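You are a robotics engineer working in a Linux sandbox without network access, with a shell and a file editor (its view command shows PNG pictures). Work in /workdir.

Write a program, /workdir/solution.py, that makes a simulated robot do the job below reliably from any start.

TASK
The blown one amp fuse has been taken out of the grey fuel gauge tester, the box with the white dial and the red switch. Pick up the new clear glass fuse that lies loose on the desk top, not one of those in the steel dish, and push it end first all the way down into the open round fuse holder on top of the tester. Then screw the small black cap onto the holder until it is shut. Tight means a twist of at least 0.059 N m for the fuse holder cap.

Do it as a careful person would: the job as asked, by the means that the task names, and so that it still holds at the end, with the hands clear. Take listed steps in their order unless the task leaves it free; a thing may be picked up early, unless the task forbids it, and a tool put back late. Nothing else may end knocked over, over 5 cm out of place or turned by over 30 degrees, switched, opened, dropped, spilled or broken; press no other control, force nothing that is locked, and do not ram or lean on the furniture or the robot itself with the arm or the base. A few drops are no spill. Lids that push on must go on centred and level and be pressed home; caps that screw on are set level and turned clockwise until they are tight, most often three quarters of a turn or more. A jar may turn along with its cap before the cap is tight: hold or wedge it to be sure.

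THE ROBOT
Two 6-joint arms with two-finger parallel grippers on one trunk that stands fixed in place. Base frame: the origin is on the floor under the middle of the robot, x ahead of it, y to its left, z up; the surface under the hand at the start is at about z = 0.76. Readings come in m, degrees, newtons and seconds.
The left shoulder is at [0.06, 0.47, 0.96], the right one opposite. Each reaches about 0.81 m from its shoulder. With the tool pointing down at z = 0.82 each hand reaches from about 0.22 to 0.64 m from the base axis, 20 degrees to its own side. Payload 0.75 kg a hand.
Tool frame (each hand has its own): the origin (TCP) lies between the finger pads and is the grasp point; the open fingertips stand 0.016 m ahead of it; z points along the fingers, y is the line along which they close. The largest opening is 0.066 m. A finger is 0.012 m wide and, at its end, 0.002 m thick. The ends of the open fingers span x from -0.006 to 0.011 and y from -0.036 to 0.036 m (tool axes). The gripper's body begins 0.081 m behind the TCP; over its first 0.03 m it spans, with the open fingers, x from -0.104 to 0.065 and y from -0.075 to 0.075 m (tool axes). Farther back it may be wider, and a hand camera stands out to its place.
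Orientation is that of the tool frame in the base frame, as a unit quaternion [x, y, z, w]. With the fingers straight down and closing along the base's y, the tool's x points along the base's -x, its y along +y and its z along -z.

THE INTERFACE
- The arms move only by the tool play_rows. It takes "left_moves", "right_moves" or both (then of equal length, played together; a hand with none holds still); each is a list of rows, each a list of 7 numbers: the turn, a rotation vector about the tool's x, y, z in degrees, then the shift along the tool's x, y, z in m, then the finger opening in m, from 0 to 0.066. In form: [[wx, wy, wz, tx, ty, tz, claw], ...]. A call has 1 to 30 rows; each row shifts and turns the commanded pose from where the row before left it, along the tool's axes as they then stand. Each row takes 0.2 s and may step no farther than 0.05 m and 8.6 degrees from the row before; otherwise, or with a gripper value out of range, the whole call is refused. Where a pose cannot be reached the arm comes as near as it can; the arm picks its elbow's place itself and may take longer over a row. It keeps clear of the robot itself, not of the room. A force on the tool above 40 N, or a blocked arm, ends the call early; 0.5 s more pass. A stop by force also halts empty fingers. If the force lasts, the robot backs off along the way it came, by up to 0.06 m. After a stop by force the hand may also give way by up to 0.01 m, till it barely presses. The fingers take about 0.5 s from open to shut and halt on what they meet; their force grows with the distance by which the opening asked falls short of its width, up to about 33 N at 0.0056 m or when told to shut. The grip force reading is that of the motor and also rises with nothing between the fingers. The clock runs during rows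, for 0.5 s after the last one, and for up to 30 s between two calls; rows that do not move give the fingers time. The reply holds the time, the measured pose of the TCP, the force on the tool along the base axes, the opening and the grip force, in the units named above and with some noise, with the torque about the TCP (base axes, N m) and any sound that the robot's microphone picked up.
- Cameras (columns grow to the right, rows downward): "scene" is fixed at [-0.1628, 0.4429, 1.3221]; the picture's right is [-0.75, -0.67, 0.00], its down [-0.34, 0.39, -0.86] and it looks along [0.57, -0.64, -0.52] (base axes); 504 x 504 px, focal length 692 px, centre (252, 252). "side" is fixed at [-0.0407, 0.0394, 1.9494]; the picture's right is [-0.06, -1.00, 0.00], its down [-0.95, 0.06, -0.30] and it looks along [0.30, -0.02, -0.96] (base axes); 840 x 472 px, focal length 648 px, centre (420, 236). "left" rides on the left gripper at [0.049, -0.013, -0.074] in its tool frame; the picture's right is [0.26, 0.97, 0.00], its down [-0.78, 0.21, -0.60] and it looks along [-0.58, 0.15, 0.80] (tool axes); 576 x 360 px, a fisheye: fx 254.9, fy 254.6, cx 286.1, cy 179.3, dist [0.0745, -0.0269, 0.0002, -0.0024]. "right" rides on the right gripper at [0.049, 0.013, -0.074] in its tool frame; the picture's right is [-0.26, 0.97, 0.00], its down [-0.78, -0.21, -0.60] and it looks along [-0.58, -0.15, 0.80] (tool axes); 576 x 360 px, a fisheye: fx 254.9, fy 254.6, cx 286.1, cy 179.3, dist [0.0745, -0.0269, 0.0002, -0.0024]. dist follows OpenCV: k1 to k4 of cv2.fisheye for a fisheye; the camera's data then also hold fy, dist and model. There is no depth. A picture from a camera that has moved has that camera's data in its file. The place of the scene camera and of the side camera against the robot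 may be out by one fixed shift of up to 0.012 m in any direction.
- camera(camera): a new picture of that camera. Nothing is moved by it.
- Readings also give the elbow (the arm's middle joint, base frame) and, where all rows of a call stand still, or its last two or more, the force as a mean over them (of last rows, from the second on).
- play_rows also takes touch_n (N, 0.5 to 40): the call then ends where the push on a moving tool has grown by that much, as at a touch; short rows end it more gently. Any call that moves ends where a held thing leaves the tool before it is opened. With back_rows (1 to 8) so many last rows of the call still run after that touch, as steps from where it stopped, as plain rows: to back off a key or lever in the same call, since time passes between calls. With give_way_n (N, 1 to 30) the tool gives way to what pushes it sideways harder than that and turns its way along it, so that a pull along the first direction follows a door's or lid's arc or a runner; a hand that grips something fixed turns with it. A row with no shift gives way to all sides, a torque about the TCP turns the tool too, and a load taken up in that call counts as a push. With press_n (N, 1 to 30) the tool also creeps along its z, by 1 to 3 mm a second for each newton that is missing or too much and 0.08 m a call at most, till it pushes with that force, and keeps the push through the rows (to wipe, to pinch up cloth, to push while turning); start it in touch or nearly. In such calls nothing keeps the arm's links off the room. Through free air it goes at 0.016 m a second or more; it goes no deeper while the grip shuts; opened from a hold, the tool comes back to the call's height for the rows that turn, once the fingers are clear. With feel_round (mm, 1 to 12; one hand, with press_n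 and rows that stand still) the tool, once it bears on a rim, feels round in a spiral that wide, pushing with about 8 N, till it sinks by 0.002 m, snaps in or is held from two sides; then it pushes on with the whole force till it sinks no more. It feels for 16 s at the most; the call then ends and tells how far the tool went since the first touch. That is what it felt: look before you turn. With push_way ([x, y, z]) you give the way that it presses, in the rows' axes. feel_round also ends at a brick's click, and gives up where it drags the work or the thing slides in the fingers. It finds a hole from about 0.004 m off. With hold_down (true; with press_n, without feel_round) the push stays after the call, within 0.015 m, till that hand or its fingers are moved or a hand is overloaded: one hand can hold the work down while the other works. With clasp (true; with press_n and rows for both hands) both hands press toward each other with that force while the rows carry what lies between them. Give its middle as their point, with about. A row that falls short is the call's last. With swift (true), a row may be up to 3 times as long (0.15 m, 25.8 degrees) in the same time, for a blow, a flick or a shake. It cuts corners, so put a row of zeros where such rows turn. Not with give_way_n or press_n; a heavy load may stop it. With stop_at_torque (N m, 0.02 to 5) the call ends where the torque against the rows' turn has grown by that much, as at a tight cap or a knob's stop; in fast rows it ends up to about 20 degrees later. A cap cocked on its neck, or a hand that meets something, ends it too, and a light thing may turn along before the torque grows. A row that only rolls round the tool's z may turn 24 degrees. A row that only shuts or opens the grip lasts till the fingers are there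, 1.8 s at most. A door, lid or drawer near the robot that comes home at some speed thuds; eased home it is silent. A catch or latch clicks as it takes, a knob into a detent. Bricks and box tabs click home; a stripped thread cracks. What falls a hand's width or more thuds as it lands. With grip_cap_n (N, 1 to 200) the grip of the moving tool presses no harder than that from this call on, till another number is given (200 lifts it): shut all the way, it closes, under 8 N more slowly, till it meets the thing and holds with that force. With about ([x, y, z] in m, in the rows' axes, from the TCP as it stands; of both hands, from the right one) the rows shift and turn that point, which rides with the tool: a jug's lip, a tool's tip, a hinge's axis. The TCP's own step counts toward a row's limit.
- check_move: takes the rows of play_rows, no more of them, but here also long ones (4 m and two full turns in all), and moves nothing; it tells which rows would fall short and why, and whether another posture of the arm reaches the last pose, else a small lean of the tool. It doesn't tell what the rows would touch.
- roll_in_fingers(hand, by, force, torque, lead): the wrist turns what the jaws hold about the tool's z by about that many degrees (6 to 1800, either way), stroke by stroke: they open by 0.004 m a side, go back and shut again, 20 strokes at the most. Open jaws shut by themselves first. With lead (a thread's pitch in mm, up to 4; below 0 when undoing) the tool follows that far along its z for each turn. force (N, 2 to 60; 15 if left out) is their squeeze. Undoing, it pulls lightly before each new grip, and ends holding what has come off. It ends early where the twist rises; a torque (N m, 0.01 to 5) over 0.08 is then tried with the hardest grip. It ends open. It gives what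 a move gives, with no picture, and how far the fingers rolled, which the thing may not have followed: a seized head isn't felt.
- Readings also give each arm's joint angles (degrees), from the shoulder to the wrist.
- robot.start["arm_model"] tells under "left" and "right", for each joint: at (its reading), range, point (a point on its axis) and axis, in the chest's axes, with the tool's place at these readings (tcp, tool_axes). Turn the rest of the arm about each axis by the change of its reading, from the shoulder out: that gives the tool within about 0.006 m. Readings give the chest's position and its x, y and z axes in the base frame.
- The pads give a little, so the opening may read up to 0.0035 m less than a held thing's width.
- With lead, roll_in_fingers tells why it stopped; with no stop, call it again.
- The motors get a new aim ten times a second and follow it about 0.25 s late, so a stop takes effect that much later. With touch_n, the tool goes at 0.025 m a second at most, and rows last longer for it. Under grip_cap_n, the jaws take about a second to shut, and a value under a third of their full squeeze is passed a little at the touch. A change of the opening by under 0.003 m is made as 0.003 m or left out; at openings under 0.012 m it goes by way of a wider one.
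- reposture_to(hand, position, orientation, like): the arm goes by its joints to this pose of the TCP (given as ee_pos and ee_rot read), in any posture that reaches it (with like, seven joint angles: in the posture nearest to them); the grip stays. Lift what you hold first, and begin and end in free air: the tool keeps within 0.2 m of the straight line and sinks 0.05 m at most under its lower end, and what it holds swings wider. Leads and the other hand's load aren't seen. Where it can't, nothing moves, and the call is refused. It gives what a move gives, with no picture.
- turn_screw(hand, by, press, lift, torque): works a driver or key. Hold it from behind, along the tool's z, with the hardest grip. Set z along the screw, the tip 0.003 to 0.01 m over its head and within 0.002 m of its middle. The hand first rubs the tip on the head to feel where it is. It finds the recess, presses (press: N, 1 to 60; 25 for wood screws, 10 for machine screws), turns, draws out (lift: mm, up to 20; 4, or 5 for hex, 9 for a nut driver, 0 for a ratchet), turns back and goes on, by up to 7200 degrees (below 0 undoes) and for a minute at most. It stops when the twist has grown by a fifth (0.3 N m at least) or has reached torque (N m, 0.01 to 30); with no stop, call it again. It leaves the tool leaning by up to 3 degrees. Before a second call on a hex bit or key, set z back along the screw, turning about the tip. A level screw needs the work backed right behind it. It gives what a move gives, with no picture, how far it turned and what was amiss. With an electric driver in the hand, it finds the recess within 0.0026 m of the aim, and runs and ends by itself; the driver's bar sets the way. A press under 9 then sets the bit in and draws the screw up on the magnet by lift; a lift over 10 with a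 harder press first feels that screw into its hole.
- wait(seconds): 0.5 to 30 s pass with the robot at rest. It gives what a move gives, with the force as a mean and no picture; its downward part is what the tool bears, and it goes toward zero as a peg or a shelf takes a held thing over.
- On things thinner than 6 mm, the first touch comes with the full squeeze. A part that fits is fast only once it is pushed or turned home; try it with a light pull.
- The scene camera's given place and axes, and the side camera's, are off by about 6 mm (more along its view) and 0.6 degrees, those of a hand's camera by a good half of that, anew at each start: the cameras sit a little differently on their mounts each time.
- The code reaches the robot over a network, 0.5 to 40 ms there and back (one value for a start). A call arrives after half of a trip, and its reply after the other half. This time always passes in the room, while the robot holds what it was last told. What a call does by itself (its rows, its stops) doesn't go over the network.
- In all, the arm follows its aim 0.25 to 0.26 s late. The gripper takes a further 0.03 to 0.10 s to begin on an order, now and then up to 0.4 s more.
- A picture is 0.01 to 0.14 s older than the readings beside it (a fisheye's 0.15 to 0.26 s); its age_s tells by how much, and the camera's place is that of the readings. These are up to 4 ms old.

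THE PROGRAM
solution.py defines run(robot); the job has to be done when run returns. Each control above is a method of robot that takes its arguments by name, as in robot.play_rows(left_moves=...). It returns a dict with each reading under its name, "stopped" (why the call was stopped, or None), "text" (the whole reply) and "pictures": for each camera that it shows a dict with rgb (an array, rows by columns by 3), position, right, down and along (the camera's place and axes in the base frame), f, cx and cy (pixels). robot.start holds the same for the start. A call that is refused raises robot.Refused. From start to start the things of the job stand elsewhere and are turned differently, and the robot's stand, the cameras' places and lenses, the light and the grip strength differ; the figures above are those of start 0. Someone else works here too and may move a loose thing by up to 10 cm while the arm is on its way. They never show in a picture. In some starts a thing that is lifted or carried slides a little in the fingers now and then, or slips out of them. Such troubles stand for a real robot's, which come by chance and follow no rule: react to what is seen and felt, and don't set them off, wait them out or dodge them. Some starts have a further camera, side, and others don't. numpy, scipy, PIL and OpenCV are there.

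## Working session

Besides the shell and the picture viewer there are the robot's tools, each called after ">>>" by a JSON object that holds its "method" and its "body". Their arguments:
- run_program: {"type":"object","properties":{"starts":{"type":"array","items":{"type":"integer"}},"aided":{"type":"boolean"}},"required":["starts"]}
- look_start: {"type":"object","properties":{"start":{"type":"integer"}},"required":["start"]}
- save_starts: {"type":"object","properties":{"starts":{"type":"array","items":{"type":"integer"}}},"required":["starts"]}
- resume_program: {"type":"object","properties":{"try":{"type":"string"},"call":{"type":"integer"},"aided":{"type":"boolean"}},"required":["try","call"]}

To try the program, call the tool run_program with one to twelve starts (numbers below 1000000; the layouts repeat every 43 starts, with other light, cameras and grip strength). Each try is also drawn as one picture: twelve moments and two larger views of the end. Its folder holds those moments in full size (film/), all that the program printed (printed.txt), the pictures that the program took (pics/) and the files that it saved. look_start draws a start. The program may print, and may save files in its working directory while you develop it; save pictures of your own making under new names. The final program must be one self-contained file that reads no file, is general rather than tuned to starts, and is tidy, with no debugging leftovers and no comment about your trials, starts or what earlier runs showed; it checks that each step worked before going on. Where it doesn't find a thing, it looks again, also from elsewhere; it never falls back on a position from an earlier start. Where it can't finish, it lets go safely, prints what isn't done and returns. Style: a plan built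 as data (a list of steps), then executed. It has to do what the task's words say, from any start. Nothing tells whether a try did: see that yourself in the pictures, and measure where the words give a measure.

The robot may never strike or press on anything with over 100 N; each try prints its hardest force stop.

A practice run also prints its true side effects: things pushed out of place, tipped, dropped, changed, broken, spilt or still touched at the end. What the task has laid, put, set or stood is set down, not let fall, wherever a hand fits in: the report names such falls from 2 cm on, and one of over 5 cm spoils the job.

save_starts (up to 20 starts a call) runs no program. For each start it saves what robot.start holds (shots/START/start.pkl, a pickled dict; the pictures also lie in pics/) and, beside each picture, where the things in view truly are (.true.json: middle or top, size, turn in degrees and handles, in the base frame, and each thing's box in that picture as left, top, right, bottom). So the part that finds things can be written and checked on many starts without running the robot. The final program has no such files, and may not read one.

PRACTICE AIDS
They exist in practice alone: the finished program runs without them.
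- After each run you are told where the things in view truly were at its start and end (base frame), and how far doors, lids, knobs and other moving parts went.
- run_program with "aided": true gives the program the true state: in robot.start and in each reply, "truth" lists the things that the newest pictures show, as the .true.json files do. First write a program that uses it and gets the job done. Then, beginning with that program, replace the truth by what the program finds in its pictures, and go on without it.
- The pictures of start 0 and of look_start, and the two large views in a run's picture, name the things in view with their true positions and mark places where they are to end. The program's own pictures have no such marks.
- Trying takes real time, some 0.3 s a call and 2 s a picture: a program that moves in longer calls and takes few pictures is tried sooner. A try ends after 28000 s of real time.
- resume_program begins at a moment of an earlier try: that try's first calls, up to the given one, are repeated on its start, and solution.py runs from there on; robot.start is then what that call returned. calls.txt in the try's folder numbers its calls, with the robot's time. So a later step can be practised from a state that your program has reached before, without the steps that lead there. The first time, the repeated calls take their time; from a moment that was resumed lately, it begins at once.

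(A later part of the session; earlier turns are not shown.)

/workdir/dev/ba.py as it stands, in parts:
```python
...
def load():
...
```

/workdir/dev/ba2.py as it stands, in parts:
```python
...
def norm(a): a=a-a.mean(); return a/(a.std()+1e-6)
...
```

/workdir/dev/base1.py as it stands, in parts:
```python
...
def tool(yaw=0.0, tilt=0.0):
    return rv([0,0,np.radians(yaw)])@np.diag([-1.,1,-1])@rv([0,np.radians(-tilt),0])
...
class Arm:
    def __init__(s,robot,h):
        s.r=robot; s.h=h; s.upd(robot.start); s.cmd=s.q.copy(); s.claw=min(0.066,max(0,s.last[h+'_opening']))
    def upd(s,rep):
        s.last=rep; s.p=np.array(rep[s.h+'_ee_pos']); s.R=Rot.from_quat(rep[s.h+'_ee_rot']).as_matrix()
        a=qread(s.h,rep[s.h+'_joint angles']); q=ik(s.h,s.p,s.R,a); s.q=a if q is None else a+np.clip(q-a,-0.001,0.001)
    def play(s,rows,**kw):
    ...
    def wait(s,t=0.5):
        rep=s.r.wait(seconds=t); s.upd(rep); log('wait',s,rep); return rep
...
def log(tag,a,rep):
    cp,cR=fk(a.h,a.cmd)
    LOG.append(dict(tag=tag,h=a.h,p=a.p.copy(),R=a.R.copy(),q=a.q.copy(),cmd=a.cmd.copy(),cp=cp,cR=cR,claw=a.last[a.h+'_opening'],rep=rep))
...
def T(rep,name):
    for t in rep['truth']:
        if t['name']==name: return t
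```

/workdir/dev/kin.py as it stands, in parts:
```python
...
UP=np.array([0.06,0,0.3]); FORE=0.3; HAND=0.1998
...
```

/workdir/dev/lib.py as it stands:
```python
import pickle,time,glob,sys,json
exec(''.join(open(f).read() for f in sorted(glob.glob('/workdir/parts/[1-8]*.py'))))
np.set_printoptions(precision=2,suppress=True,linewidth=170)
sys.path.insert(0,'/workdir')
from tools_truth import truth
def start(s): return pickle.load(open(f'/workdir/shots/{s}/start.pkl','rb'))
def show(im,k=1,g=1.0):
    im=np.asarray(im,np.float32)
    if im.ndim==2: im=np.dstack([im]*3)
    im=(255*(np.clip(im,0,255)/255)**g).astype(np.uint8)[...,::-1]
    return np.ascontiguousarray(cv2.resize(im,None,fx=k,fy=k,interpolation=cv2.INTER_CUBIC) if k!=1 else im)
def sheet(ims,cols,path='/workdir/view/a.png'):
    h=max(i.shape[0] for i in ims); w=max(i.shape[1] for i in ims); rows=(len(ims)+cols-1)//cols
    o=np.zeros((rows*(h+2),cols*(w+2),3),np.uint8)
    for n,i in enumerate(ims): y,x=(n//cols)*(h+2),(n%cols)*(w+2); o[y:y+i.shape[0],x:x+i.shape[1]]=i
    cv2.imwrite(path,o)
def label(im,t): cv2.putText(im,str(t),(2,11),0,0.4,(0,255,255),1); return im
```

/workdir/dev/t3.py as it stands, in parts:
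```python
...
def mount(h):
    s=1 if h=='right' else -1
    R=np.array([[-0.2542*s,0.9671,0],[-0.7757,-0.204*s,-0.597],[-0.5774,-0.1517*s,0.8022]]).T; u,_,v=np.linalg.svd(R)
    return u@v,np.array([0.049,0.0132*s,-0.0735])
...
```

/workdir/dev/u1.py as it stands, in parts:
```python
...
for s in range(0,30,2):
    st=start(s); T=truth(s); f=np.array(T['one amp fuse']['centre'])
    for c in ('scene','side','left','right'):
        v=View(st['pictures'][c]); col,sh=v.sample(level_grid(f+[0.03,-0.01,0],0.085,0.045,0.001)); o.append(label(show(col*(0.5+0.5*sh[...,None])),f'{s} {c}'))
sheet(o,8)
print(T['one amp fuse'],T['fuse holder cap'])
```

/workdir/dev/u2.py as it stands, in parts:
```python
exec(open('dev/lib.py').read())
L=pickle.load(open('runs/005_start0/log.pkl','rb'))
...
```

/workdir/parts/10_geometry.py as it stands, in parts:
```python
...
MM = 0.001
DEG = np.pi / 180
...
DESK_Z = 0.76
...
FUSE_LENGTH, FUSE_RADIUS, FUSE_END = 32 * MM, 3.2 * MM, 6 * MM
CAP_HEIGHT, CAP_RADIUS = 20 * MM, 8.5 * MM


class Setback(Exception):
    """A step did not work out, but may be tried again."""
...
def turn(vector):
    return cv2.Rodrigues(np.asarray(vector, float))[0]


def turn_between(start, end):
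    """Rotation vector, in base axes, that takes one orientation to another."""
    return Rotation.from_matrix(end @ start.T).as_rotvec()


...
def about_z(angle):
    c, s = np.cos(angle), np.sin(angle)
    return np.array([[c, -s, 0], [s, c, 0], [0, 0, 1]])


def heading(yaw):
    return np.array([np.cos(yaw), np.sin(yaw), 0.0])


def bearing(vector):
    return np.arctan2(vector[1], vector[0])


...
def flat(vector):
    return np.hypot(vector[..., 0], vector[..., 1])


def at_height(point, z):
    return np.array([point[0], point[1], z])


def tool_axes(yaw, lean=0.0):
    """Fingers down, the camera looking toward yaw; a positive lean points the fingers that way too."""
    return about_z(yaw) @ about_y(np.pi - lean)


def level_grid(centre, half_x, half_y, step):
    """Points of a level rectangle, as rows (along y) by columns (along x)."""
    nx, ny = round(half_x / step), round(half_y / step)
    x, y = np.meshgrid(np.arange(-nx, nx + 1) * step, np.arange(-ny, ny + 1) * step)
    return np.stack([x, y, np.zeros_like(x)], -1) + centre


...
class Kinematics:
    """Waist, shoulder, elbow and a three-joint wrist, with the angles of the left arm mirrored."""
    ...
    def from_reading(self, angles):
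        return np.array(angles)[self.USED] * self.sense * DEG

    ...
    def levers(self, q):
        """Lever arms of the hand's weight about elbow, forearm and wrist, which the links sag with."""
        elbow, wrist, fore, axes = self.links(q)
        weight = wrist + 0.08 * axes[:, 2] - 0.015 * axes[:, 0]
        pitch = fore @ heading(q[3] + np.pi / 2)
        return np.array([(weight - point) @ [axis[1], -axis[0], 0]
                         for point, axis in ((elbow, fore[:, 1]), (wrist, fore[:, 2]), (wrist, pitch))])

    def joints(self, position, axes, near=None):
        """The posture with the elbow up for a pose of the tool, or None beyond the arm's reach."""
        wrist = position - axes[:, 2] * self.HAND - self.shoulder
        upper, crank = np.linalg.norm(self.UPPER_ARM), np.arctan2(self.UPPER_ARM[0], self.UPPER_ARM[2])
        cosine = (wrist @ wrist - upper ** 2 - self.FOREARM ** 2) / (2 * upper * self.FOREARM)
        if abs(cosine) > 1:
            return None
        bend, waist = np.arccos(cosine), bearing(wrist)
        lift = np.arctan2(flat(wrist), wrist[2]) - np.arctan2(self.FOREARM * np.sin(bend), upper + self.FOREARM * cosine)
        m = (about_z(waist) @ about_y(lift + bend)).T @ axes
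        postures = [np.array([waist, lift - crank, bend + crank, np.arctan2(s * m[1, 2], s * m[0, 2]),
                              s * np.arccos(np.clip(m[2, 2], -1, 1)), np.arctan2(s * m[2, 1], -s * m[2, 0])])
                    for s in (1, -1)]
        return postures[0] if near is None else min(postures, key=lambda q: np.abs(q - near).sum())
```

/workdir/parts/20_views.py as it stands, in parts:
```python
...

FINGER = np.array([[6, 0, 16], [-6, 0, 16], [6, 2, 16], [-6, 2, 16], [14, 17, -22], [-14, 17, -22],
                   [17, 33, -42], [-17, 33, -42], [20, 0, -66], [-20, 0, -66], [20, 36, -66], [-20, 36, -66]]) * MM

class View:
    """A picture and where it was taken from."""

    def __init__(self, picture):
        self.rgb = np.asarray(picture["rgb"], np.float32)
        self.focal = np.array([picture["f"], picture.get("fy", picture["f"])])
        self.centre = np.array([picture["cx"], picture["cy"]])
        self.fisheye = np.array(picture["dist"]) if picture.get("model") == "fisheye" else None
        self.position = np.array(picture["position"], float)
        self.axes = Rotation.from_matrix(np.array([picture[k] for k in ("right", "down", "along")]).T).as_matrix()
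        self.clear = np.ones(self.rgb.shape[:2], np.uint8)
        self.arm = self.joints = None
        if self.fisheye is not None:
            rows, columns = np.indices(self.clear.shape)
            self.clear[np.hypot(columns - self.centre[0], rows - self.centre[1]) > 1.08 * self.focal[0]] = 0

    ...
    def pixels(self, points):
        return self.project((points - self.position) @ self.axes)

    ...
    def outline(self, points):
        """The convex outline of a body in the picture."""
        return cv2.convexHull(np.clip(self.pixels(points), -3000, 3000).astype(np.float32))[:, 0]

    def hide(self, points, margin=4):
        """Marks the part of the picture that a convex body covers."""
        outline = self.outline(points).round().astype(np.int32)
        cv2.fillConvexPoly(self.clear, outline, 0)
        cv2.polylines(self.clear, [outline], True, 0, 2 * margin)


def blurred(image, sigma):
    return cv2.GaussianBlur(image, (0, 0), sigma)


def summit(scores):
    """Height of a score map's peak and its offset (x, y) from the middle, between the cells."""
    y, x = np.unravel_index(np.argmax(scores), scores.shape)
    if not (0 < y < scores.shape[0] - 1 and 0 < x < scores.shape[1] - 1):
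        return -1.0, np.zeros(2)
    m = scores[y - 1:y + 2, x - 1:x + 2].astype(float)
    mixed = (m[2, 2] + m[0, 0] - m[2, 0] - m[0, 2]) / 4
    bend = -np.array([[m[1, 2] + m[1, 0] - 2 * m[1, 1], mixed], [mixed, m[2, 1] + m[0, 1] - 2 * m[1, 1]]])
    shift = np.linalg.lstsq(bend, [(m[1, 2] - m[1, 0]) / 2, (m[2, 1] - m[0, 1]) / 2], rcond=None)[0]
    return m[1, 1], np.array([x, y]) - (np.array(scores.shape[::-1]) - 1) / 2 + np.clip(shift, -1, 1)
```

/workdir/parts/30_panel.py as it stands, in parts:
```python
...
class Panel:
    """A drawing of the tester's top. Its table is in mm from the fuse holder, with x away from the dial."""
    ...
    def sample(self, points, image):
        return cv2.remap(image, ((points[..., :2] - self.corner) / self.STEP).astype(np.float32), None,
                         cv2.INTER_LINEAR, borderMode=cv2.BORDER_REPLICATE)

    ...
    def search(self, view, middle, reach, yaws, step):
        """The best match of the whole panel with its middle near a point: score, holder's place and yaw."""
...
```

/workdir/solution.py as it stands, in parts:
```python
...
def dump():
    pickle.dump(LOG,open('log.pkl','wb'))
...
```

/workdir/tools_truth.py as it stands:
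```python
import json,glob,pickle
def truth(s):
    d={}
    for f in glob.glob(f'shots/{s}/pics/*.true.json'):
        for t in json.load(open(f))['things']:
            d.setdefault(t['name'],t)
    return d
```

```bash
cd /workdir && cat > parts/40_finders.py <<'E'
# ---------------------------------------------------------------- fuse and cap

def cylinder(middle, axis, radius, length):
    """Points on the two rims of a cylinder."""
    across = np.cross(axis, np.eye(3)[np.argmin(np.abs(axis))])
    across /= np.linalg.norm(across)
    angles = np.arange(32)[:, None] * np.pi / 16
    rim = radius * (np.cos(angles) * across + np.sin(angles) * np.cross(axis, across))
    return middle + np.r_[rim - axis * length / 2, rim + axis * length / 2]


def unlike_wood(view, points, step, span):
    """How grey (0 to 1) and how dark each point of a level grid is against the wood within a span round it."""
    colours, shown = view.sample(points)
    logs = np.log(colours + 6)
    maps = np.dstack([logs[..., 0] - logs[..., 2] + 0.5, logs[..., 0] - 2, logs[..., 0]])
    usual = cv2.medianBlur(np.clip(maps * 70, 0, 255).astype(np.uint8), round(span / step) // 2 * 2 + 1) / 70
    warmth = usual[..., 0] - 0.5
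    grey = (usual[..., 0] - maps[..., 0]) / np.maximum(warmth, 0.45)
    return grey.astype(np.float32), (usual[..., 1] - maps[..., 1]).astype(np.float32), warmth, shown


def peaks(scores, least, apart, most=4):
    """Row and column of the highest cells of a map that lie some cells apart."""
    scores, found = scores.copy(), []
    while len(found) < most and scores.max() > least:
        y, x = np.unravel_index(np.argmax(scores), scores.shape)
        found.append((y, x))
        cv2.circle(scores, (int(x), int(y)), round(apart), 0, -1)
    return found


def spot_fuses(view, middle, reach, step):
    """Pairs of metal ends with bare wood all round, best first: score, middle and direction."""
    points = level_grid(at_height(middle, DESK_Z + FUSE_RADIUS), reach + 0.03, reach + 0.03, step)
    grey, dark, warmth, shown = unlike_wood(view, points, step, 0.021)
    metal = blurred(grey * (shown & (warmth > 0.2)), 1.6 * MM / step)
    clutter = np.where(shown, np.abs(blurred(grey, MM / step)) + 0.2 * np.abs(dark) + (warmth < 0.2), 0.15).astype(np.float32)
    offsets, half = level_grid(0, 0.028, 0.028, step), (FUSE_LENGTH - FUSE_END) / 2
    yaws, scores = np.arange(0, 180, 7.5) * DEG, []
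    for yaw in yaws:
        along = heading(yaw)
        ends = [cv2.warpAffine(metal, np.c_[np.eye(2), side * half / step * along[:2]], metal.shape[::-1]) for side in (1, -1)]
        gap = flat(offsets - np.clip(offsets @ along, -half, half)[..., None] * along)
        ring = ((gap > 8 * MM) & (gap < 14 * MM)).astype(np.float32)
        scores.append(np.minimum(*ends) - 2 * np.sqrt(np.abs(cv2.filter2D(clutter ** 2, -1, ring / ring.sum()))))
    best, which = np.max(scores, 0), np.argmax(scores, 0)
    return [(best[cell], points[cell], heading(yaws[which[cell]])) for cell in peaks(best, 0.02, 0.02 / step)]


def spot_caps(view, middle, reach, step):
    """Dark or grey patches of the cap's size with bare wood all round, best first: score and middle."""
    points = level_grid(at_height(middle, DESK_Z + CAP_HEIGHT / 2), reach + 0.04, reach + 0.04, step)
    grey, dark, warmth, shown = unlike_wood(view, points, step, 0.055)
    black = np.clip(np.maximum(grey, dark), 0, 1) * shown
    clutter = np.where(shown, np.maximum(black, (warmth < 0.1) & (view.sample(points)[0][..., 0] < 200)), 0.3).astype(np.float32)
    body = np.zeros((2 * round(0.06 / step) + 1,) * 2, np.float32)
    found = []
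    for cell in peaks(blurred(black, 4 * MM / step) - 1.5 * blurred(clutter, 20 * MM / step), 0.2, 0.02 / step, 8):
        rims = cylinder(points[cell], UP, CAP_RADIUS, CAP_HEIGHT) - view.position
        shade = rims * (points[cell] - view.position)[2] / rims[:, 2:] + view.position - points[cell]
        corners = cv2.convexHull((shade[:, :2] / step + len(body) // 2).round().astype(np.int32))
        inside = cv2.fillConvexPoly(0 * body, corners, 1)
        gap = cv2.distanceTransform((inside == 0).astype(np.uint8), cv2.DIST_L2, 3) * step
        ring = ((gap > 2 * MM) & (gap < 10 * MM)).astype(np.float32)
        scores = cv2.filter2D(black, -1, inside / inside.sum()) - 2 * cv2.filter2D(clutter, -1, ring / ring.sum())
        scores[flat(points - points[cell]) > 0.01] = 0
        found += [(scores[best], points[best]) for best in peaks(scores, 0.15, 1, 1)]
    return sorted(found, key=lambda item: -item[0])


E
cat > dev/u3.py <<'E'
exec(open('dev/lib.py').read())
t0=time.time(); R=[]
for s in range(30):
    st=start(s); T=truth(s); f=np.array(T['one amp fuse']['centre']); c_=np.array(T['fuse holder cap']['centre']); out=''
    for c in ('scene','side','left','right'):
        v=View(st['pictures'][c]); tol=0.025 if c in('scene','side') else 0.05
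        F=spot_fuses(v,np.array([0.4,0,0]),0.35,0.0015); C=spot_caps(v,np.array([0.4,0,0]),0.35,0.002)
        def rep(F,f):
            good=[x[0] for x in F if flat(x[1]-f)<tol]; bad=[x[0] for x in F if flat(x[1]-f)>=tol]
            return f'{max(good+[0]):.2f}/{max(bad+[0]):.2f}'.replace('0.00','  - ')
        out+=f' | {c} F {rep(F,f)} C {rep(C,c_)}'
    print(f'{s:2d}',out)
print(time.time()-t0)
E
python3 dev/u3.py
```

```text
 0  | scene F 0.25/0.08 C 0.66/0.29 | side F 0.40/0.13 C 0.44/0.58 | left F 0.30/0.29 C 0.53/0.25 | right F 0.33/0.18 C 0.50/0.41
 1  | scene F 0.49/0.12 C 0.61/0.40 | side F 0.37/0.13 C 0.57/0.46 | left F   - /0.23 C   - /0.20 | right F 0.35/0.14 C 0.56/0.42
 2  | scene F 0.52/0.11 C 0.40/0.31 | side F 0.37/0.14 C 0.60/0.28 | left F 0.30/0.23 C 0.58/0.40 | right F 0.34/0.11 C 0.54/0.40
 3  | scene F 0.47/0.32 C 0.60/0.37 | side F 0.42/0.13 C 0.56/0.46 | left F 0.29/0.16 C 0.45/0.27 | right F 0.44/0.28 C 0.57/0.44
 4  | scene F 0.50/  -  C 0.37/0.38 | side F 0.40/0.12 C 0.62/0.39 | left F 0.35/0.21 C 0.68/0.28 | right F 0.29/0.13 C 0.58/0.35
 5  | scene F   - /  -  C 0.41/0.38 | side F 0.64/0.21 C 0.46/0.39 | left F 0.23/0.15 C   - /0.31 | right F 0.35/0.15 C 0.59/0.41
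 6  | scene F 0.46/0.31 C 0.64/0.44 | side F 0.37/0.19 C 0.59/0.23 | left F 0.31/0.18 C   - /0.58 | right F 0.38/0.14 C 0.58/0.36
 7  | scene F   - /0.38 C   - /0.50 | side F 0.43/0.26 C 0.48/0.33 | left F 0.20/0.19 C   - /0.33 | right F 0.49/0.16 C 0.46/0.39
 8  | scene F   - /0.15 C 0.51/0.37 | side F 0.46/0.10 C 0.60/0.26 | left F 0.33/0.23 C 0.67/0.36 | right F 0.44/0.19 C 0.59/0.42
 9  | scene F 0.33/0.11 C 0.61/0.40 | side F 0.27/0.25 C 0.48/0.40 | left F 0.35/0.26 C 0.65/0.33 | right F 0.35/0.22 C 0.59/0.39
10  | scene F 0.63/0.27 C 0.56/0.41 | side F 0.54/0.29 C 0.60/0.39 | left F   - /0.19 C   - /0.29 | right F 0.31/0.18 C 0.56/0.36
11  | scene F 0.62/0.18 C 0.51/0.57 | side F 0.30/0.05 C 0.54/0.42 | left F 0.14/0.14 C 0.51/0.34 | right F 0.43/0.13 C 0.53/0.37
12  | scene F 0.27/0.23 C 0.60/0.40 | side F 0.59/0.21 C 0.50/0.55 | left F   - /0.25 C 0.58/0.36 | right F 0.36/0.15 C 0.58/0.40
13  | scene F 0.44/  -  C   - /0.53 | side F 0.34/0.14 C   - /0.46 | left F 0.27/0.23 C 0.54/0.27 | right F 0.42/0.09 C 0.53/0.41
14  | scene F 0.55/  -  C 0.65/0.23 | side F 0.41/0.13 C 0.59/0.33 | left F 0.38/0.27 C 0.65/0.40 | right F 0.35/0.10 C 0.60/0.40
15  | scene F 0.51/0.41 C 0.67/0.22 | side F 0.60/0.03 C 0.64/0.25 | left F 0.39/0.21 C 0.61/0.25 | right F 0.41/0.23 C 0.40/0.40
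16  | scene F 0.50/0.05 C 0.58/0.34 | side F 0.08/0.17 C 0.51/0.44 | left F 0.37/0.18 C 0.64/0.36 | right F 0.32/0.37 C 0.52/0.31
17  | scene F 0.62/0.20 C 0.56/0.39 | side F 0.29/0.16 C 0.60/0.33 | left F 0.30/0.17 C   - /0.30 | right F 0.31/0.12 C 0.54/0.41
18  | scene F 0.55/  -  C 0.46/0.25 | side F   - /0.22 C 0.59/0.31 | left F 0.40/0.19 C 0.61/0.34 | right F 0.27/0.08 C 0.51/0.37
19  | scene F 0.45/  -  C 0.59/0.34 | side F 0.38/0.07 C 0.60/0.50 | left F 0.41/0.21 C 0.65/0.41 | right F 0.31/0.11 C 0.53/0.38
20  | scene F 0.59/0.26 C 0.62/0.23 | side F 0.48/0.20 C 0.46/0.42 | left F 0.37/0.22 C 0.58/0.33 | right F 0.34/0.10 C 0.58/0.35
21  | scene F 0.61/  -  C 0.43/0.37 | side F 0.45/0.11 C 0.62/0.44 | left F 0.42/0.24 C 0.64/0.39 | right F 0.33/0.12 C 0.53/0.38
22  | scene F 0.50/  -  C 0.17/0.32 | side F 0.44/0.31 C 0.47/0.45 | left F 0.31/0.23 C 0.29/0.30 | right F   - /0.18 C 0.41/0.37
23  | scene F 0.68/0.28 C 0.68/0.40 | side F 0.33/0.19 C 0.55/0.43 | left F 0.30/0.23 C 0.58/0.35 | right F 0.35/0.19 C 0.59/0.42
24  | scene F 0.55/0.11 C 0.50/0.39 | side F 0.42/0.24 C 0.57/0.40 | left F 0.27/0.13 C 0.51/0.46 | right F 0.42/0.31 C 0.56/0.37
25  | scene F 0.15/0.22 C 0.61/0.27 | side F 0.46/0.11 C 0.57/0.49 | left F   - /0.30 C   - /0.66 | right F 0.36/0.15 C 0.59/0.39
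26  | scene F 0.62/0.09 C 0.65/0.36 | side F 0.43/0.11 C 0.61/0.27 | left F   - /  -  C 0.51/0.43 | right F 0.37/0.32 C 0.62/0.39
27  | scene F 0.54/0.11 C 0.55/0.48 | side F 0.44/0.28 C 0.58/0.20 | left F   - /0.24 C   - /0.36 | right F 0.42/0.05 C 0.54/0.39
28  | scene F 0.58/0.26 C 0.59/0.43 | side F 0.19/0.18 C 0.50/0.45 | left F 0.30/0.15 C 0.55/0.27 | right F 0.38/0.12 C 0.57/0.43
29  | scene F 0.67/0.13 C 0.66/0.44 | side F 0.41/0.21 C 0.56/0.37 | left F 0.41/0.27 C 0.60/0.27 | right F   - /0.15 C 0.57/0.34
80.31444501876831
```

```bash
cd /workdir && cat > dev/u4.py <<'E'
exec(open('dev/lib.py').read())
CAL=pickle.load(open('dev/CAL.pkl','rb')); o=[]
FINGER=np.array([[8.6,0,16],[-1.8,0,16],[8.6,2,16],[-1.8,2,16],[14, 17, -22], [-14, 17, -22],[17, 33, -42], [-17, 33, -42], [20, 0, -66], [-20, 0, -66], [20, 36, -66], [-20, 36, -66]])*MM
L=pickle.load(open('runs/006_start2/log.pkl','rb')); h='right'
F=[e for e in L if e['tag'].startswith('pic') and e['h']==h]
for e in [F[3],F[-3],F[-2],F[-1]]:
    v=View(list(e['rep']['pictures'].values())[0]); v.position,v.axes=CAL['006_start2',h]; im=show(v.rgb,1.4,0.5); g=e['claw']
    for s in (1,-1):
        P=(FINGER+[0,g/2,0])*[1,s,1]
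        for pt in P: cv2.circle(im,tuple(int(a) for a in (v.pixels(pt)+0.5)*1.4),2,(0,255,0),-1)
        cv2.polylines(im,[((v.outline(P)+.5)*1.4).astype(np.int32)],True,(255,255,0),1)
    o.append(im)
sheet(o,2)
E
python3 dev/u4.py
```

```text
(no output)
```

View /workdir/view/a.png

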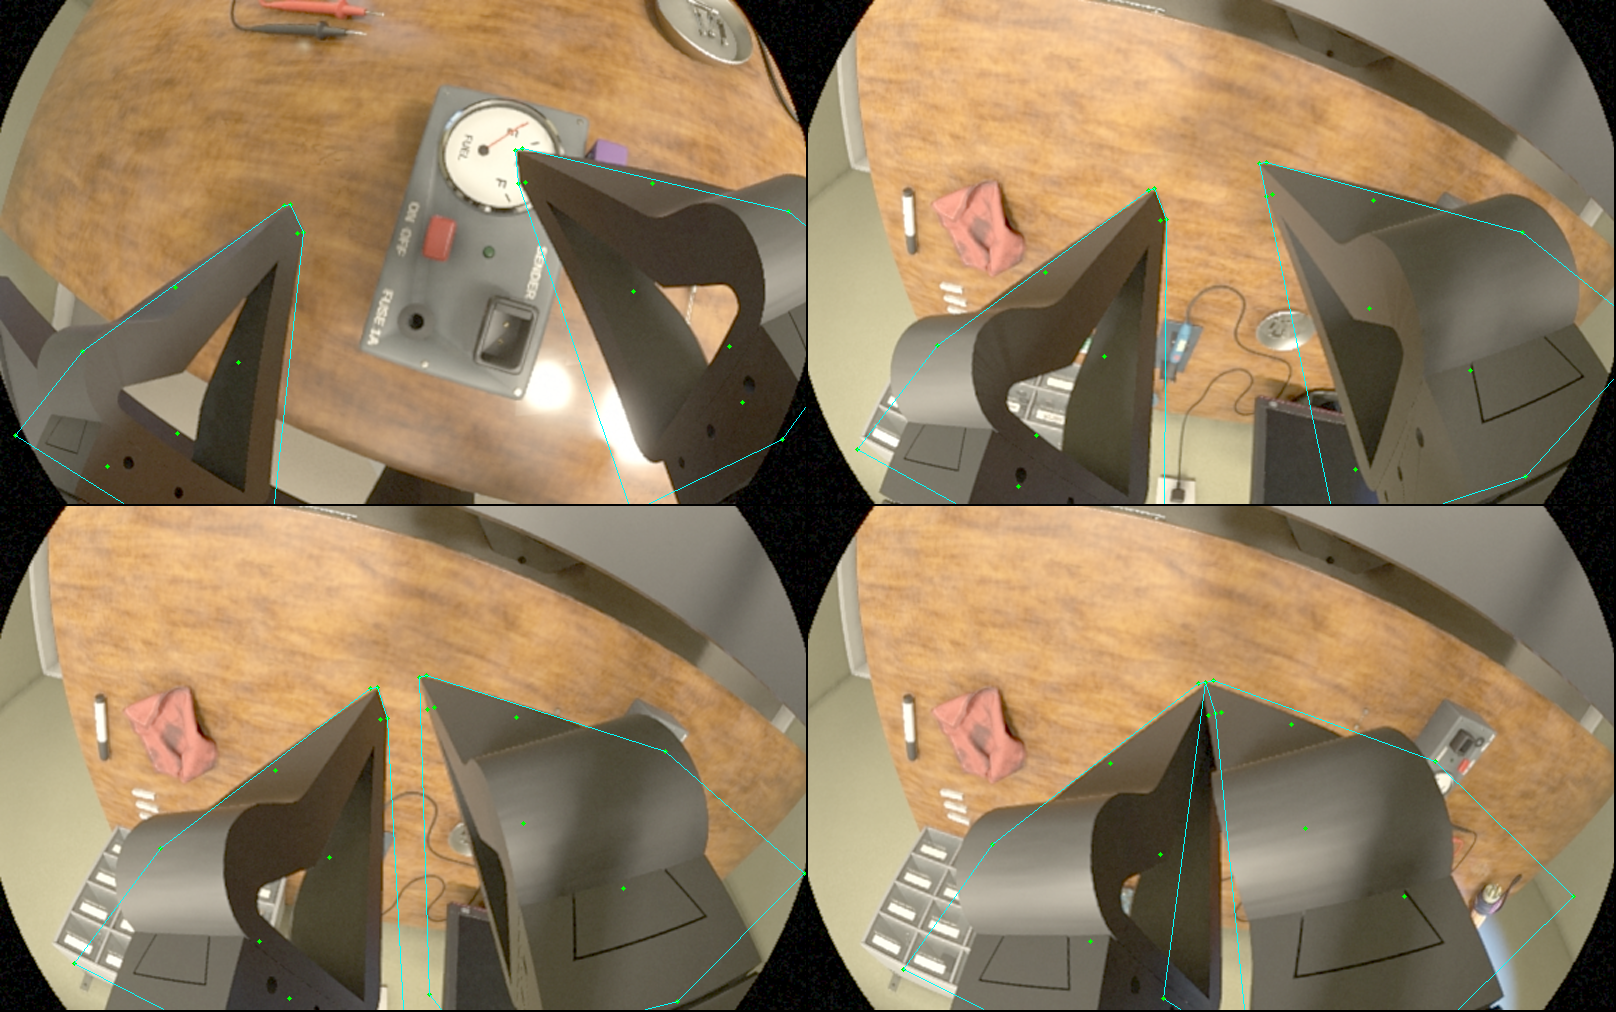

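```bash
cd /workdir && python3 - <<'E'
s=open('parts/20_views.py').read()
a=s.index('FINGER = '); b=s.index('class View')
s=s[:a]+s[b:]
s=s.replace("        self.arm = self.joints = None\n","")
s=s.replace('''def blurred(''','''def blurred(''',1)
s=s.replace('''        cv2.polylines(self.clear, [outline], True, 0, 2 * margin)
''','''        cv2.polylines(self.clear, [outline], True, 0, 2 * margin)

    def contrast(self, points):
        """How strong an edge runs along the visible outline of a convex body."""
        ring = self.outline(points)
        ring = np.r_[ring, ring[:1]]
        run = np.r_[0, np.cumsum(flat(np.diff(ring, axis=0)))]
        ring = np.stack([np.interp(np.linspace(0, run[-1], 120, endpoint=False), run, c) for c in ring.T], -1)
        along = np.roll(ring, 1, 0) - np.roll(ring, -1, 0)
        across = along[:, ::-1] * [1, -1] / flat(along)[:, None]
        where = np.array([ring + across, ring - across], np.float32)
        sides = np.log(cv2.remap(self.rgb, where, None, cv2.INTER_LINEAR) + 12)
        shown = cv2.remap(self.clear, where, None, cv2.INTER_NEAREST).all(0)
        return np.tanh(np.linalg.norm(sides[0] - sides[1], axis=-1)[shown] / 0.6).sum() / max(shown.sum(), 20)

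    def settle(self, body, reach, step):
        """Slides a body, a function of two offsets, to where its outline fits best: contrast and offsets."""
        offsets = np.zeros(2)
        for half, stride in ((reach, step), (step, step / 4)):
            grid = level_grid(0, half, half, stride)[..., :2] + offsets
            scores = np.array([[self.contrast(body(cell)) for cell in row] for row in grid])
            offsets = grid[np.unravel_index(np.argmax(scores), scores.shape)]
        return scores.max(), offsets
''')
open('parts/20_views.py','w').write(s)
E
cat > parts/50_arm.py <<'E'
# ---------------------------------------------------------------- an arm

def edges(corners):
    """The corners of a convex body and points on the lines between them."""
    return np.unique([a + share * (b - a) for a, b in product(corners, corners) for share in (0, 0.25, 0.5)], axis=0)


FINGER = np.array([[8.6, 0, 16], [-1.8, 0, 16], [8.6, 2, 16], [-1.8, 2, 16], [19, 33, -40], [-15, 33, -40],
                   [20, 0, -66], [-16, 0, -66], [20, 36, -66], [-16, 36, -66]]) * MM
FINGER_SKIN = edges(FINGER)[edges(FINGER)[:, 2] > -0.045]
HAND_SKIN = np.concatenate([edges(np.array(list(product(*box))) * MM) for box in (
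    ((-28, 28), (-75, 75), (-81,)), ((35, 65), (-30, 30), (-68,)), ((-104, -30), (-30, 30), (-81,)),
    ((-130,), (-25, 25), (-120,)))])


def fingers(points, opening):
    return [(points + [0, opening / 2, 0]) * [1, side, 1] for side in (1, -1)]


def hand_skin(position, axes, opening):
    return np.concatenate([HAND_SKIN, *fingers(FINGER_SKIN, opening)]) @ axes.T + position


class Arm:
    """Moves one arm. Poses are true ones: the readings corrected by what the calibration has found."""

    # doubt about the joints' zeros, the links' sag, and the camera's turn and shift on its mount
    SPREAD = np.r_[np.array([1.5, 0.8, 1, 2.5, 2, 2.5]) * DEG, 0.03, 0.06, 0.06, [0.3 * DEG] * 3, [3 * MM] * 3]

    def __init__(self, robot, hand):
        self.robot, self.hand = robot, hand
        self.model = Kinematics(hand, robot.start)
        self.faults = np.zeros(len(self.SPREAD))
        self.note(robot.start)
        self.aim, self.claw = self.joints, min(self.opening, WIDE_OPEN)
        view, (position, axes) = View(robot.start["pictures"][hand]), self.model.pose(self.joints)
        self.mount = (view.position - position) @ axes, axes.T @ view.axes

    def note(self, reply):
        self.reply = reply
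        self.opening = reply[self.hand + "_opening"]
        coarse = self.model.from_reading(reply[self.hand + "_joint angles"])
        fine = self.model.joints(np.array(reply[self.hand + "_ee_pos"]),
                                 Rotation.from_quat(reply[self.hand + "_ee_rot"]).as_matrix(), coarse)
        self.joints = coarse if fine is None else coarse + np.clip(fine - coarse, -0.001, 0.001)

    def bend(self, joints, faults):
        return faults[:6] + np.r_[0, 0, faults[6:9] * self.model.levers(joints), 0]

    def pose(self, joints=None):
        joints = self.joints if joints is None else joints
        return self.model.pose(joints + self.bend(joints, self.faults))

    def posture(self, position, axes, near=None):
        """Readings at which the tool truly has a pose, or None beyond the arm's reach."""
        joints = self.model.joints(position, axes, near)
        return None if joints is None else joints - self.bend(joints, self.faults)

    def ease(self, joints):
        """How far a posture stays from the joints' stops, a stretched elbow and a straight wrist."""
        if joints is None:
            return -1.0
        stops = np.minimum(joints - self.model.limits[:, 0], self.model.limits[:, 1] - joints)
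        return min(stops.min(), joints[2] - 18 * DEG, abs(joints[4]) - 8 * DEG)

    def camera(self, joints, faults):
        position, axes = self.model.pose(joints + self.bend(joints, faults))
        return position + axes @ (self.mount[0] + faults[12:]), axes @ turn(faults[9:12]) @ self.mount[1]

    def look(self):
        view = View(self.robot.camera(camera=self.hand)["pictures"][self.hand])
        view.position, view.axes = self.camera(self.joints, self.faults)
        position, axes = self.pose()
        for finger in fingers(FINGER, self.opening):
            view.hide(finger @ axes.T + position, 2)
        return view

    def play(self, rows, **options):
        rows = [[*map(float, row), float(self.claw)] for row in rows]
        for first in range(0, len(rows), 30):
            self.note(self.robot.play_rows(**{self.hand + "_moves": rows[first:first + 30]}, **options))
            if self.reply["stopped"]:
                self.aim = self.joints
                return False
        return True

    def follow(self, postures, **options):
        """Plays a row for each posture; tells whether all of them ran."""
        poses = [self.model.pose(joints) for joints in [self.aim, *postures]]
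        self.aim = postures[-1]
        return self.play([np.r_[turn_between(a, b) @ a / DEG, (q - p) @ a] for (p, a), (q, b) in zip(poses, poses[1:])], **options)

    def sweep(self, route, stride=0.025, **options):
        """Follows a route of postures, a function of 0 to 1, in rows of about equal length."""
        shares = np.linspace(0, 1, 61)
        postures = np.array([route(share) for share in shares])
        poses = [self.model.pose(joints) for joints in postures]
        cost = np.cumsum([0] + [max(np.linalg.norm(q - p) / stride, np.linalg.norm(turn_between(a, b)) / (7 * DEG),
                                    np.abs(change).max() / (9 * DEG), 1e-6)
                                for (p, a), (q, b), change in zip(poses, poses[1:], np.diff(postures, axis=0))])
        steps = np.interp(np.linspace(0, cost[-1], int(cost[-1]) + 2)[1:], cost, shares)
        return self.follow([route(share) for share in steps], **options)

    def headroom(self, joints):
        return hand_skin(*self.pose(joints), self.claw)[:, 2].min()

    def travel(self, goal, load=0.0):
        """Goes to a posture by the joints, in an arc that keeps the hand and what hangs from it over the tester."""
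        start = self.aim
        least = min(self.headroom(start), self.headroom(goal), SAFE_Z + load) - 2 * MM
        for arc in np.arange(0, 40, 2) * DEG:
            def route(share):
                return start + (goal - start) * share - [0, arc * 4 * share * (1 - share), 0, 0, 0, 0]
            if all(self.headroom(route(share)) > least for share in np.linspace(0.05, 0.95, 19)):
                break
        if not self.sweep(route):
            raise Setback(f"the {self.hand} arm was stopped on its way: {self.reply['stopped']}")
        self.rest()

    def shift(self, move, twist=np.zeros(3), stride=0.006, **options):
        """Moves the aim in a straight line; beyond its reach the arm draws in."""
        start, (position, axes) = self.aim, self.model.pose(self.aim)

        def route(share):
            return self.model.joints(position + share * move, turn(share * twist) @ axes, start, stretch=True)
        return self.sweep(route, stride, **options)

    def steer(self, position, axes, within=0.5 * MM, rounds=14):
        """Brings the tool down to a pose and works off the joints' friction. Returns the error that is left."""
        for _ in range(rounds):
            now, turned = self.pose()
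            error, twist = position - now, turn_between(turned, axes)
            if flat(error) < within and error[2] > -2 * within and np.linalg.norm(twist) < 0.7 * DEG:
                break
            drop = min(0.0, max(0.7 * error[2], error[2] - 0.5 * MM)) if error[2] < -within else 0.0
            if not self.shift(at_height(error, drop), 0.8 * twist):
                raise Setback(f"the {self.hand} hand met something: {self.reply['stopped']}")
        return position - self.pose()[0]

    def rest(self):
        self.note(self.robot.wait(seconds=0.5))

    def grip(self, opening, **options):
        self.claw = opening
        self.play(np.zeros((2, 6)), **options)

    def park(self):
        waist = self.aim[0] / 2
        self.travel(self.model.joints(self.model.shoulder + 0.22 * heading(waist) + 0.12 * UP, tool_axes(waist)))


E
python3 - <<'E'
s=open('/workdir/parts/10_geometry.py').read()
s=s.replace('''    def joints(self, position, axes, near=None):
        """The posture with the elbow up for a pose of the tool, or None beyond the arm's reach."""''','''    def joints(self, position, axes, near=None, stretch=False):
        """The posture with the elbow up for a pose of the tool. Beyond reach: None, or the arm stretched toward it."""''')
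s=s.replace('''        if abs(cosine) > 1:
            return None
        bend, waist''','''        if abs(cosine) > 1 and not stretch:
            return None
        cosine = np.clip(cosine, -1, 1)
        bend, waist''')
s=s.replace("CAP_HEIGHT, CAP_RADIUS = 20 * MM, 8.5 * MM\n","CAP_HEIGHT, CAP_RADIUS = 20 * MM, 8.5 * MM\nSAFE_Z = DESK_Z + 0.11\nWIDE_OPEN = 0.066\n")
open('/workdir/parts/10_geometry.py','w').write(s)
E
```

```text
(no output)
```

```bash
cd /workdir && cat > dev/u5.py <<'E'
exec(open('dev/lib.py').read())
o=[]
for s in (0,5,9,16,21,26):
    st=start(s)
    for c in ('side','scene','right'):
        v=View(st['pictures'][c]); col,sh=v.sample(level_grid(np.array([0.35,0.05,0.76]),0.3,0.33,0.003)[::-1]); im=show(col*(0.4+0.6*sh[...,None]),1,0.7)
        for y in (0.47,-0.47): cv2.circle(im,(int((0.06-0.05)/0.003),int((0.38-y)/0.003)),int(0.59/0.003),(255,255,0),1)
        o.append(label(im,f'{s} {c}'))
sheet(o,6)
E
python3 dev/u5.py
```

```text
(no output)
```

View /workdir/view/a.png

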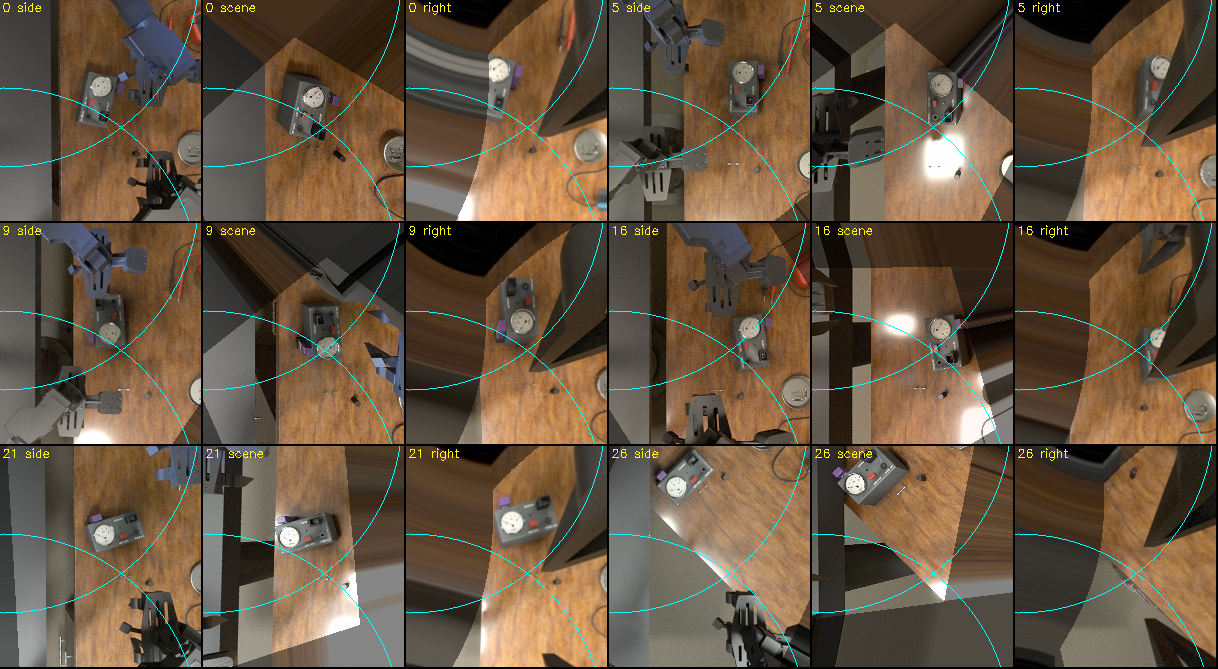

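```bash
cd /workdir && cat > parts/60_bench.py <<'E'
# ---------------------------------------------------------------- what is where

class Bench:
    """Finds and measures the tester, the fuse and the cap."""

    # the tester's body, dial, switch, socket and battery: x and y from the holder and height over the panel, in mm
    BLOCKS = np.array([((-125, -24, -99), (23, 60, 0)), ((-121, -12, -99), (-58, 50, 5)), ((-52, -7, -99), (-30, 7, 9)),
                       ((-22, 29, -99), (8, 51, 20)), ((-111, 59, -99), (-83, 83, 10))]) * MM

    def __init__(self, robot):
        self.robot, self.panel = robot, Panel()
        self.arms = [Arm(robot, hand) for hand in HANDS]
        self.views = [View(picture) for picture in robot.start["pictures"].values()]
        self.middle = np.mean([arm.model.shoulder for arm in self.arms], 0) + [0.33, 0, 0]
        self.holder = self.yaw = self.working = None
        self.calibrated = []

    def panel_middle(self):
        return self.holder + about_z(self.yaw) @ Panel.MIDDLE

    def distance(self, points):
        """From the tester to the nearest of some points."""
        local = ((points - self.holder) @ about_z(self.yaw))[:, None]
        return np.linalg.norm(np.maximum(np.maximum(self.BLOCKS[:, 0] - local, local - self.BLOCKS[:, 1]), 0), axis=-1).min()

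    def find_tester(self):
        score, self.holder, self.yaw = max((self.panel.search(view, self.middle, 0.45, np.arange(0, 360, 8) * DEG, 3 * MM)
                                            for view in self.views if view.fisheye is None), key=lambda found: found[0])

    def vantage_points(self, arm, target):
        """Postures at a safe height from which a hand's camera sees a point over the fingertips."""
        eye, postures = arm.mount[0], []
        sight = np.array([22, 0, 16]) * MM - eye
        for yaw, lean in product(np.arange(0, 360, 15) * DEG, np.array([0, 22, -22, 45, -45]) * DEG):
            axes = tool_axes(yaw, lean)
            ray = axes @ sight / -(axes @ sight)[2]
            height = max(SAFE_Z - hand_skin(-axes @ eye, axes, WIDE_OPEN)[:, 2].min() - target[2], 0.15 / np.linalg.norm(ray))
            joints = arm.posture(target - height * ray - axes @ eye, axes)
            if arm.ease(joints) > 5 * DEG and abs(joints[3]) < 70 * DEG and flat(ray) < 1.3:
                postures.append(joints)
        return postures

    def see_panel(self, view, reach=0.04, swing=12):
        """The tester as one picture shows it: the holder's place, the panel's axes, the marks and their pixels."""
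        yaws = self.yaw + np.arange(-swing, swing + 1, 3) * DEG
        score, holder, yaw = self.panel.search(view, self.panel_middle(), reach, yaws, 1.5 * MM)
        if score > 0.17:
            found = self.panel.follow(view, holder, yaw, 0.01)
            if len(found[2]) >= 5:
                return found
        return None

    def calibrate(self, arm):
        """Fits the arm's faults and the tester's place to pictures of the panel from many postures."""
        options, route = self.vantage_points(arm, self.panel_middle()), [arm.aim]
        weights = np.array([3, 3, 3, 1.5, 1.5, 1])
        for _ in range(12):
            route.append(max(options, key=lambda q: min(np.linalg.norm(weights * (q - other)) for other in route)))
        route, shots = route[1:], []
        while route:
            arm.travel(route.pop(int(np.argmin([np.abs(q - arm.aim).max() for q in route]))))
            view = arm.look()
            found = self.see_panel(view)
            if found:
                shots.append((view, arm.joints, found[2], found[3]))
                misfit = self.adjust(arm, shots)
                print("cal", len(found[2]), np.round(misfit, 2), np.round(arm.faults[12:] / MM, 1), self.holder.round(4))
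        self.calibrated.append(arm)

    def adjust(self, arm, shots):
        def errors(x):
            found = []
            for view, joints, points, pixels in shots:
                view.position, view.axes = arm.camera(joints, x[4:])
                found.append(view.pixels(points @ about_z(self.yaw + x[3]).T + holder + x[:3]) - pixels)
            return np.concatenate(found) / 0.5

        holder = at_height(self.holder, PANEL_Z)
        x = fit(errors, np.r_[0.02, 0.02, MM, 0.1, arm.SPREAD], np.r_[np.zeros(4), arm.faults])
        misfit = 0.5 * np.sqrt((errors(x) ** 2).mean())
        self.holder, self.yaw, arm.faults = holder + x[:3], self.yaw + x[3], x[4:]
        return misfit


def measure_fuse(view, middle, reach):
    """Middle and direction of a fuse that lies near a point, or None."""
    found = spot_fuses(view, middle, reach, 0.8 * MM)
    if not found or found[0][0] < 0.12:
        return None
    _, middle, along = found[0]
    ends = []
    for side in (1, -1):
        guess = middle + side * along * (FUSE_LENGTH - FUSE_END) / 2
        points = level_grid(guess, 0.018, 0.018, 0.4 * MM)
        grey = unlike_wood(view, points, 0.4 * MM, 0.021)[0]
        weight = np.clip(grey - 0.25, 0, 0.3) * (flat(points - guess) < 6 * MM) + 1e-6
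        ends.append((points * weight[..., None]).sum((0, 1)) / weight.sum())
    return np.mean(ends, 0), heading(bearing(ends[0] - ends[1]))


def measure_cap(view, middle, reach):
    """Middle of a cap that stands near a point, or None."""
    found = spot_caps(view, middle, reach, 1.2 * MM)
    if not found or found[0][0] < 0.3:
        return None
    middle = found[0][1]
    contrast, offset = view.settle(lambda xy: cylinder(middle + np.r_[xy, 0], UP, CAP_RADIUS, CAP_HEIGHT), 4 * MM, 0.6 * MM)
    return (middle + np.r_[offset, 0], UP) if contrast > 0.4 else None


E
cat > dev/logger.py <<'E'


# ---- dev harness
import pickle, time, sys, traceback
np.set_printoptions(precision=4, suppress=True, linewidth=170)
LOG=[]; ARMS={}
class Logger:
    def __init__(s, robot): s.r=robot; s.start=robot.start; s.Refused=robot.Refused; s.n=0
    def __getattr__(s, name):
        def call(**kw):
            rep=getattr(s.r,name)(**kw); s.n+=1
            f=sys._getframe(1); names=[]
            while f and len(names)<7: names.append(f.f_code.co_name); f=f.f_back
            LOG.append(dict(n=s.n,call=name,kw=kw,rep=rep,who=names,arms={h:(a.joints.copy(),a.aim.copy(),a.faults.copy(),a.mount,a.opening) for h,a in ARMS.items()}))
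            return rep
        return call
_init=Arm.__init__
def _init2(s,robot,hand): _init(s,robot,hand); ARMS[hand]=s
Arm.__init__=_init2
def note(tag,**kw): LOG.append(dict(n=-1,call='note',tag=tag,**kw))
_run=run
def run(robot):
    try: _run(Logger(robot))
    except Exception: traceback.print_exc(file=sys.stdout)
    finally: pickle.dump(dict(start=robot.start,log=LOG),open('log.pkl','wb'))
E
cat > dev/x1.py <<'E'
TIP=np.array([8.6,0,16])*MM
def st(a,tag,goal=None):
    p,R=a.pose(); ap,_=a.pose(a.aim); r=a.reply; h=a.hand
    print(tag,'p',((p-(goal if goal is not None else 0))*1e3).round(1),'aim-p',((ap-p)*1e3).round(1),'F',r[h+'_contact_force'],'op',a.opening,r[h+'_grip_force'],r['stopped'] or '')
def trace(a,goal,axes,within=0.5*MM):
    n=len(LOG); e=a.steer(goal,axes,within); print('steer',len(LOG)-n,(e*1e3).round(1),'rot',(turn_between(a.pose()[1],axes)/DEG).round(1))
def run(robot):
    b=Bench(robot); b.find_tester()
    for a in b.arms: a.park()
    a=b.arms[1]; b.calibrate(a)
    C=[c for v in b.views for c in spot_fuses(v,b.middle,0.35,0.0015)]
    f=max(C,key=lambda c:sum(d[0] for d in C if flat(d[1]-c[1])<0.03))[1]
    q=min(b.vantage_points(a,f),key=lambda q:np.abs(q[3:]-[0,1.3,0]).sum()); a.travel(q)
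    f,u=measure_fuse(a.look(),f,0.04); print('fuse',f,u)
    u=u*np.sign(u[0]); axes=tool_axes(bearing(u),45*DEG)
    def goal(): return at_height(f-u*(FUSE_LENGTH/2-5*MM),DESK_Z)-axes@TIP
    a.claw=0.03; a.travel(a.posture(goal()+0.11*UP,axes)); 
    trace(a,goal()+0.04*UP,axes,2*MM)
    f,u2=measure_fuse(a.look(),f,0.02); u=u2*np.sign(u2@u); print('fuse',f,u); axes=tool_axes(bearing(u),45*DEG)
    trace(a,goal()+0.012*UP,axes,1*MM); 
    r=measure_fuse(a.look(),f,0.02); print('fuse',r)
    a.grip(0.018); g=goal(); trace(a,g+0.004*UP,axes)
    for i in range(7):
        e=g-a.pose()[0]; a.shift(at_height(e,-1.5*MM)); st(a,'down',g)
    a.look(); a.grip(0.0); st(a,'shut',g); a.look()
    p,R=a.pose(); held=(f-p)@R; along=u@R; print('held',held*1e3,along); note('held',held=held,along=along)
    a.shift(0.06*UP); a.rest(); st(a,'lift',g); a.look(); a.shift(0.08*UP,stride=0.02)
    tip=held+along*FUSE_LENGTH/2
    best=None
    for yaw in np.arange(0,360,10)*DEG:
        axes=tool_axes(yaw,-45*DEG); p=at_height(b.holder,0.796)-axes@tip; q=a.posture(p,axes); 
        m=min(a.ease(q)/(20*DEG),b.distance(hand_skin(p+0.006*UP,axes,0.015))/0.008,1)-(0.1*abs(q[3]) if q is not None else 0)
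        if best is None or m>best[0]: best=m,yaw,axes,q
    m,yaw,axes,q=best; print('insert',m,yaw/DEG,q/DEG)
    def goal(): return b.holder-axes@tip
    a.travel(a.posture(goal()+0.07*UP,axes),0.02)
    for hgt in (0.03,0.012,0.004):
        trace(a,goal()+hgt*UP,axes,0.7*MM); v=a.look(); s=b.see_panel(v,0.01,3)
        if s: print('holder',((s[0]-b.holder)*1e3).round(1),len(s[2]))
    robot.camera(camera='scene'); g=goal()
    for i in range(10):
        e=g-a.pose()[0]; a.shift(at_height(e,-2*MM)); st(a,'in',g)
    a.look(); a.grip(0.016); a.look(); a.shift(0.06*UP); a.rest(); a.look(); robot.camera(camera='scene')
    a.claw=WIDE_OPEN; a.shift(0.04*UP)
    V=b.vantage_points(a,b.holder)
    for q in V[::len(V)//3]: a.travel(q); a.look()
E
cat > dev/build.sh <<'E'
#!/bin/sh
# build.sh experiment.py : parts + experiment + logger
cd /workdir; cat parts/[1-8]*.py "$1" dev/logger.py > solution.py; python3 -m py_compile solution.py
E
chmod +x dev/build.sh; python3 - <<'E'
s=open('/workdir/parts/50_arm.py').read()
s=s.replace('''HAND_SKIN = np.concatenate([edges(np.array(list(product(*box))) * MM) for box in (
    ((-28, 28), (-75, 75), (-81,)), ((35, 65), (-30, 30), (-68,)), ((-104, -30), (-30, 30), (-81,)),
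    ((-130,), (-25, 25), (-120,)))])''','''# the faces of the fingers' rail, the camera and the bracket opposite it
HAND_SKIN = np.concatenate([level_grid(np.array([x, 0, z]), half_x, half_y, 15).reshape(-1, 3) * MM
                            for x, z, half_x, half_y in ((0, -81, 30, 75), (50, -68, 15, 30), (-74, -81, 30, 30), (-130, -120, 0, 30))])''')
open('/workdir/parts/50_arm.py','w').write(s)
E
dev/build.sh dev/x1.py
```

```text
(no output)
```

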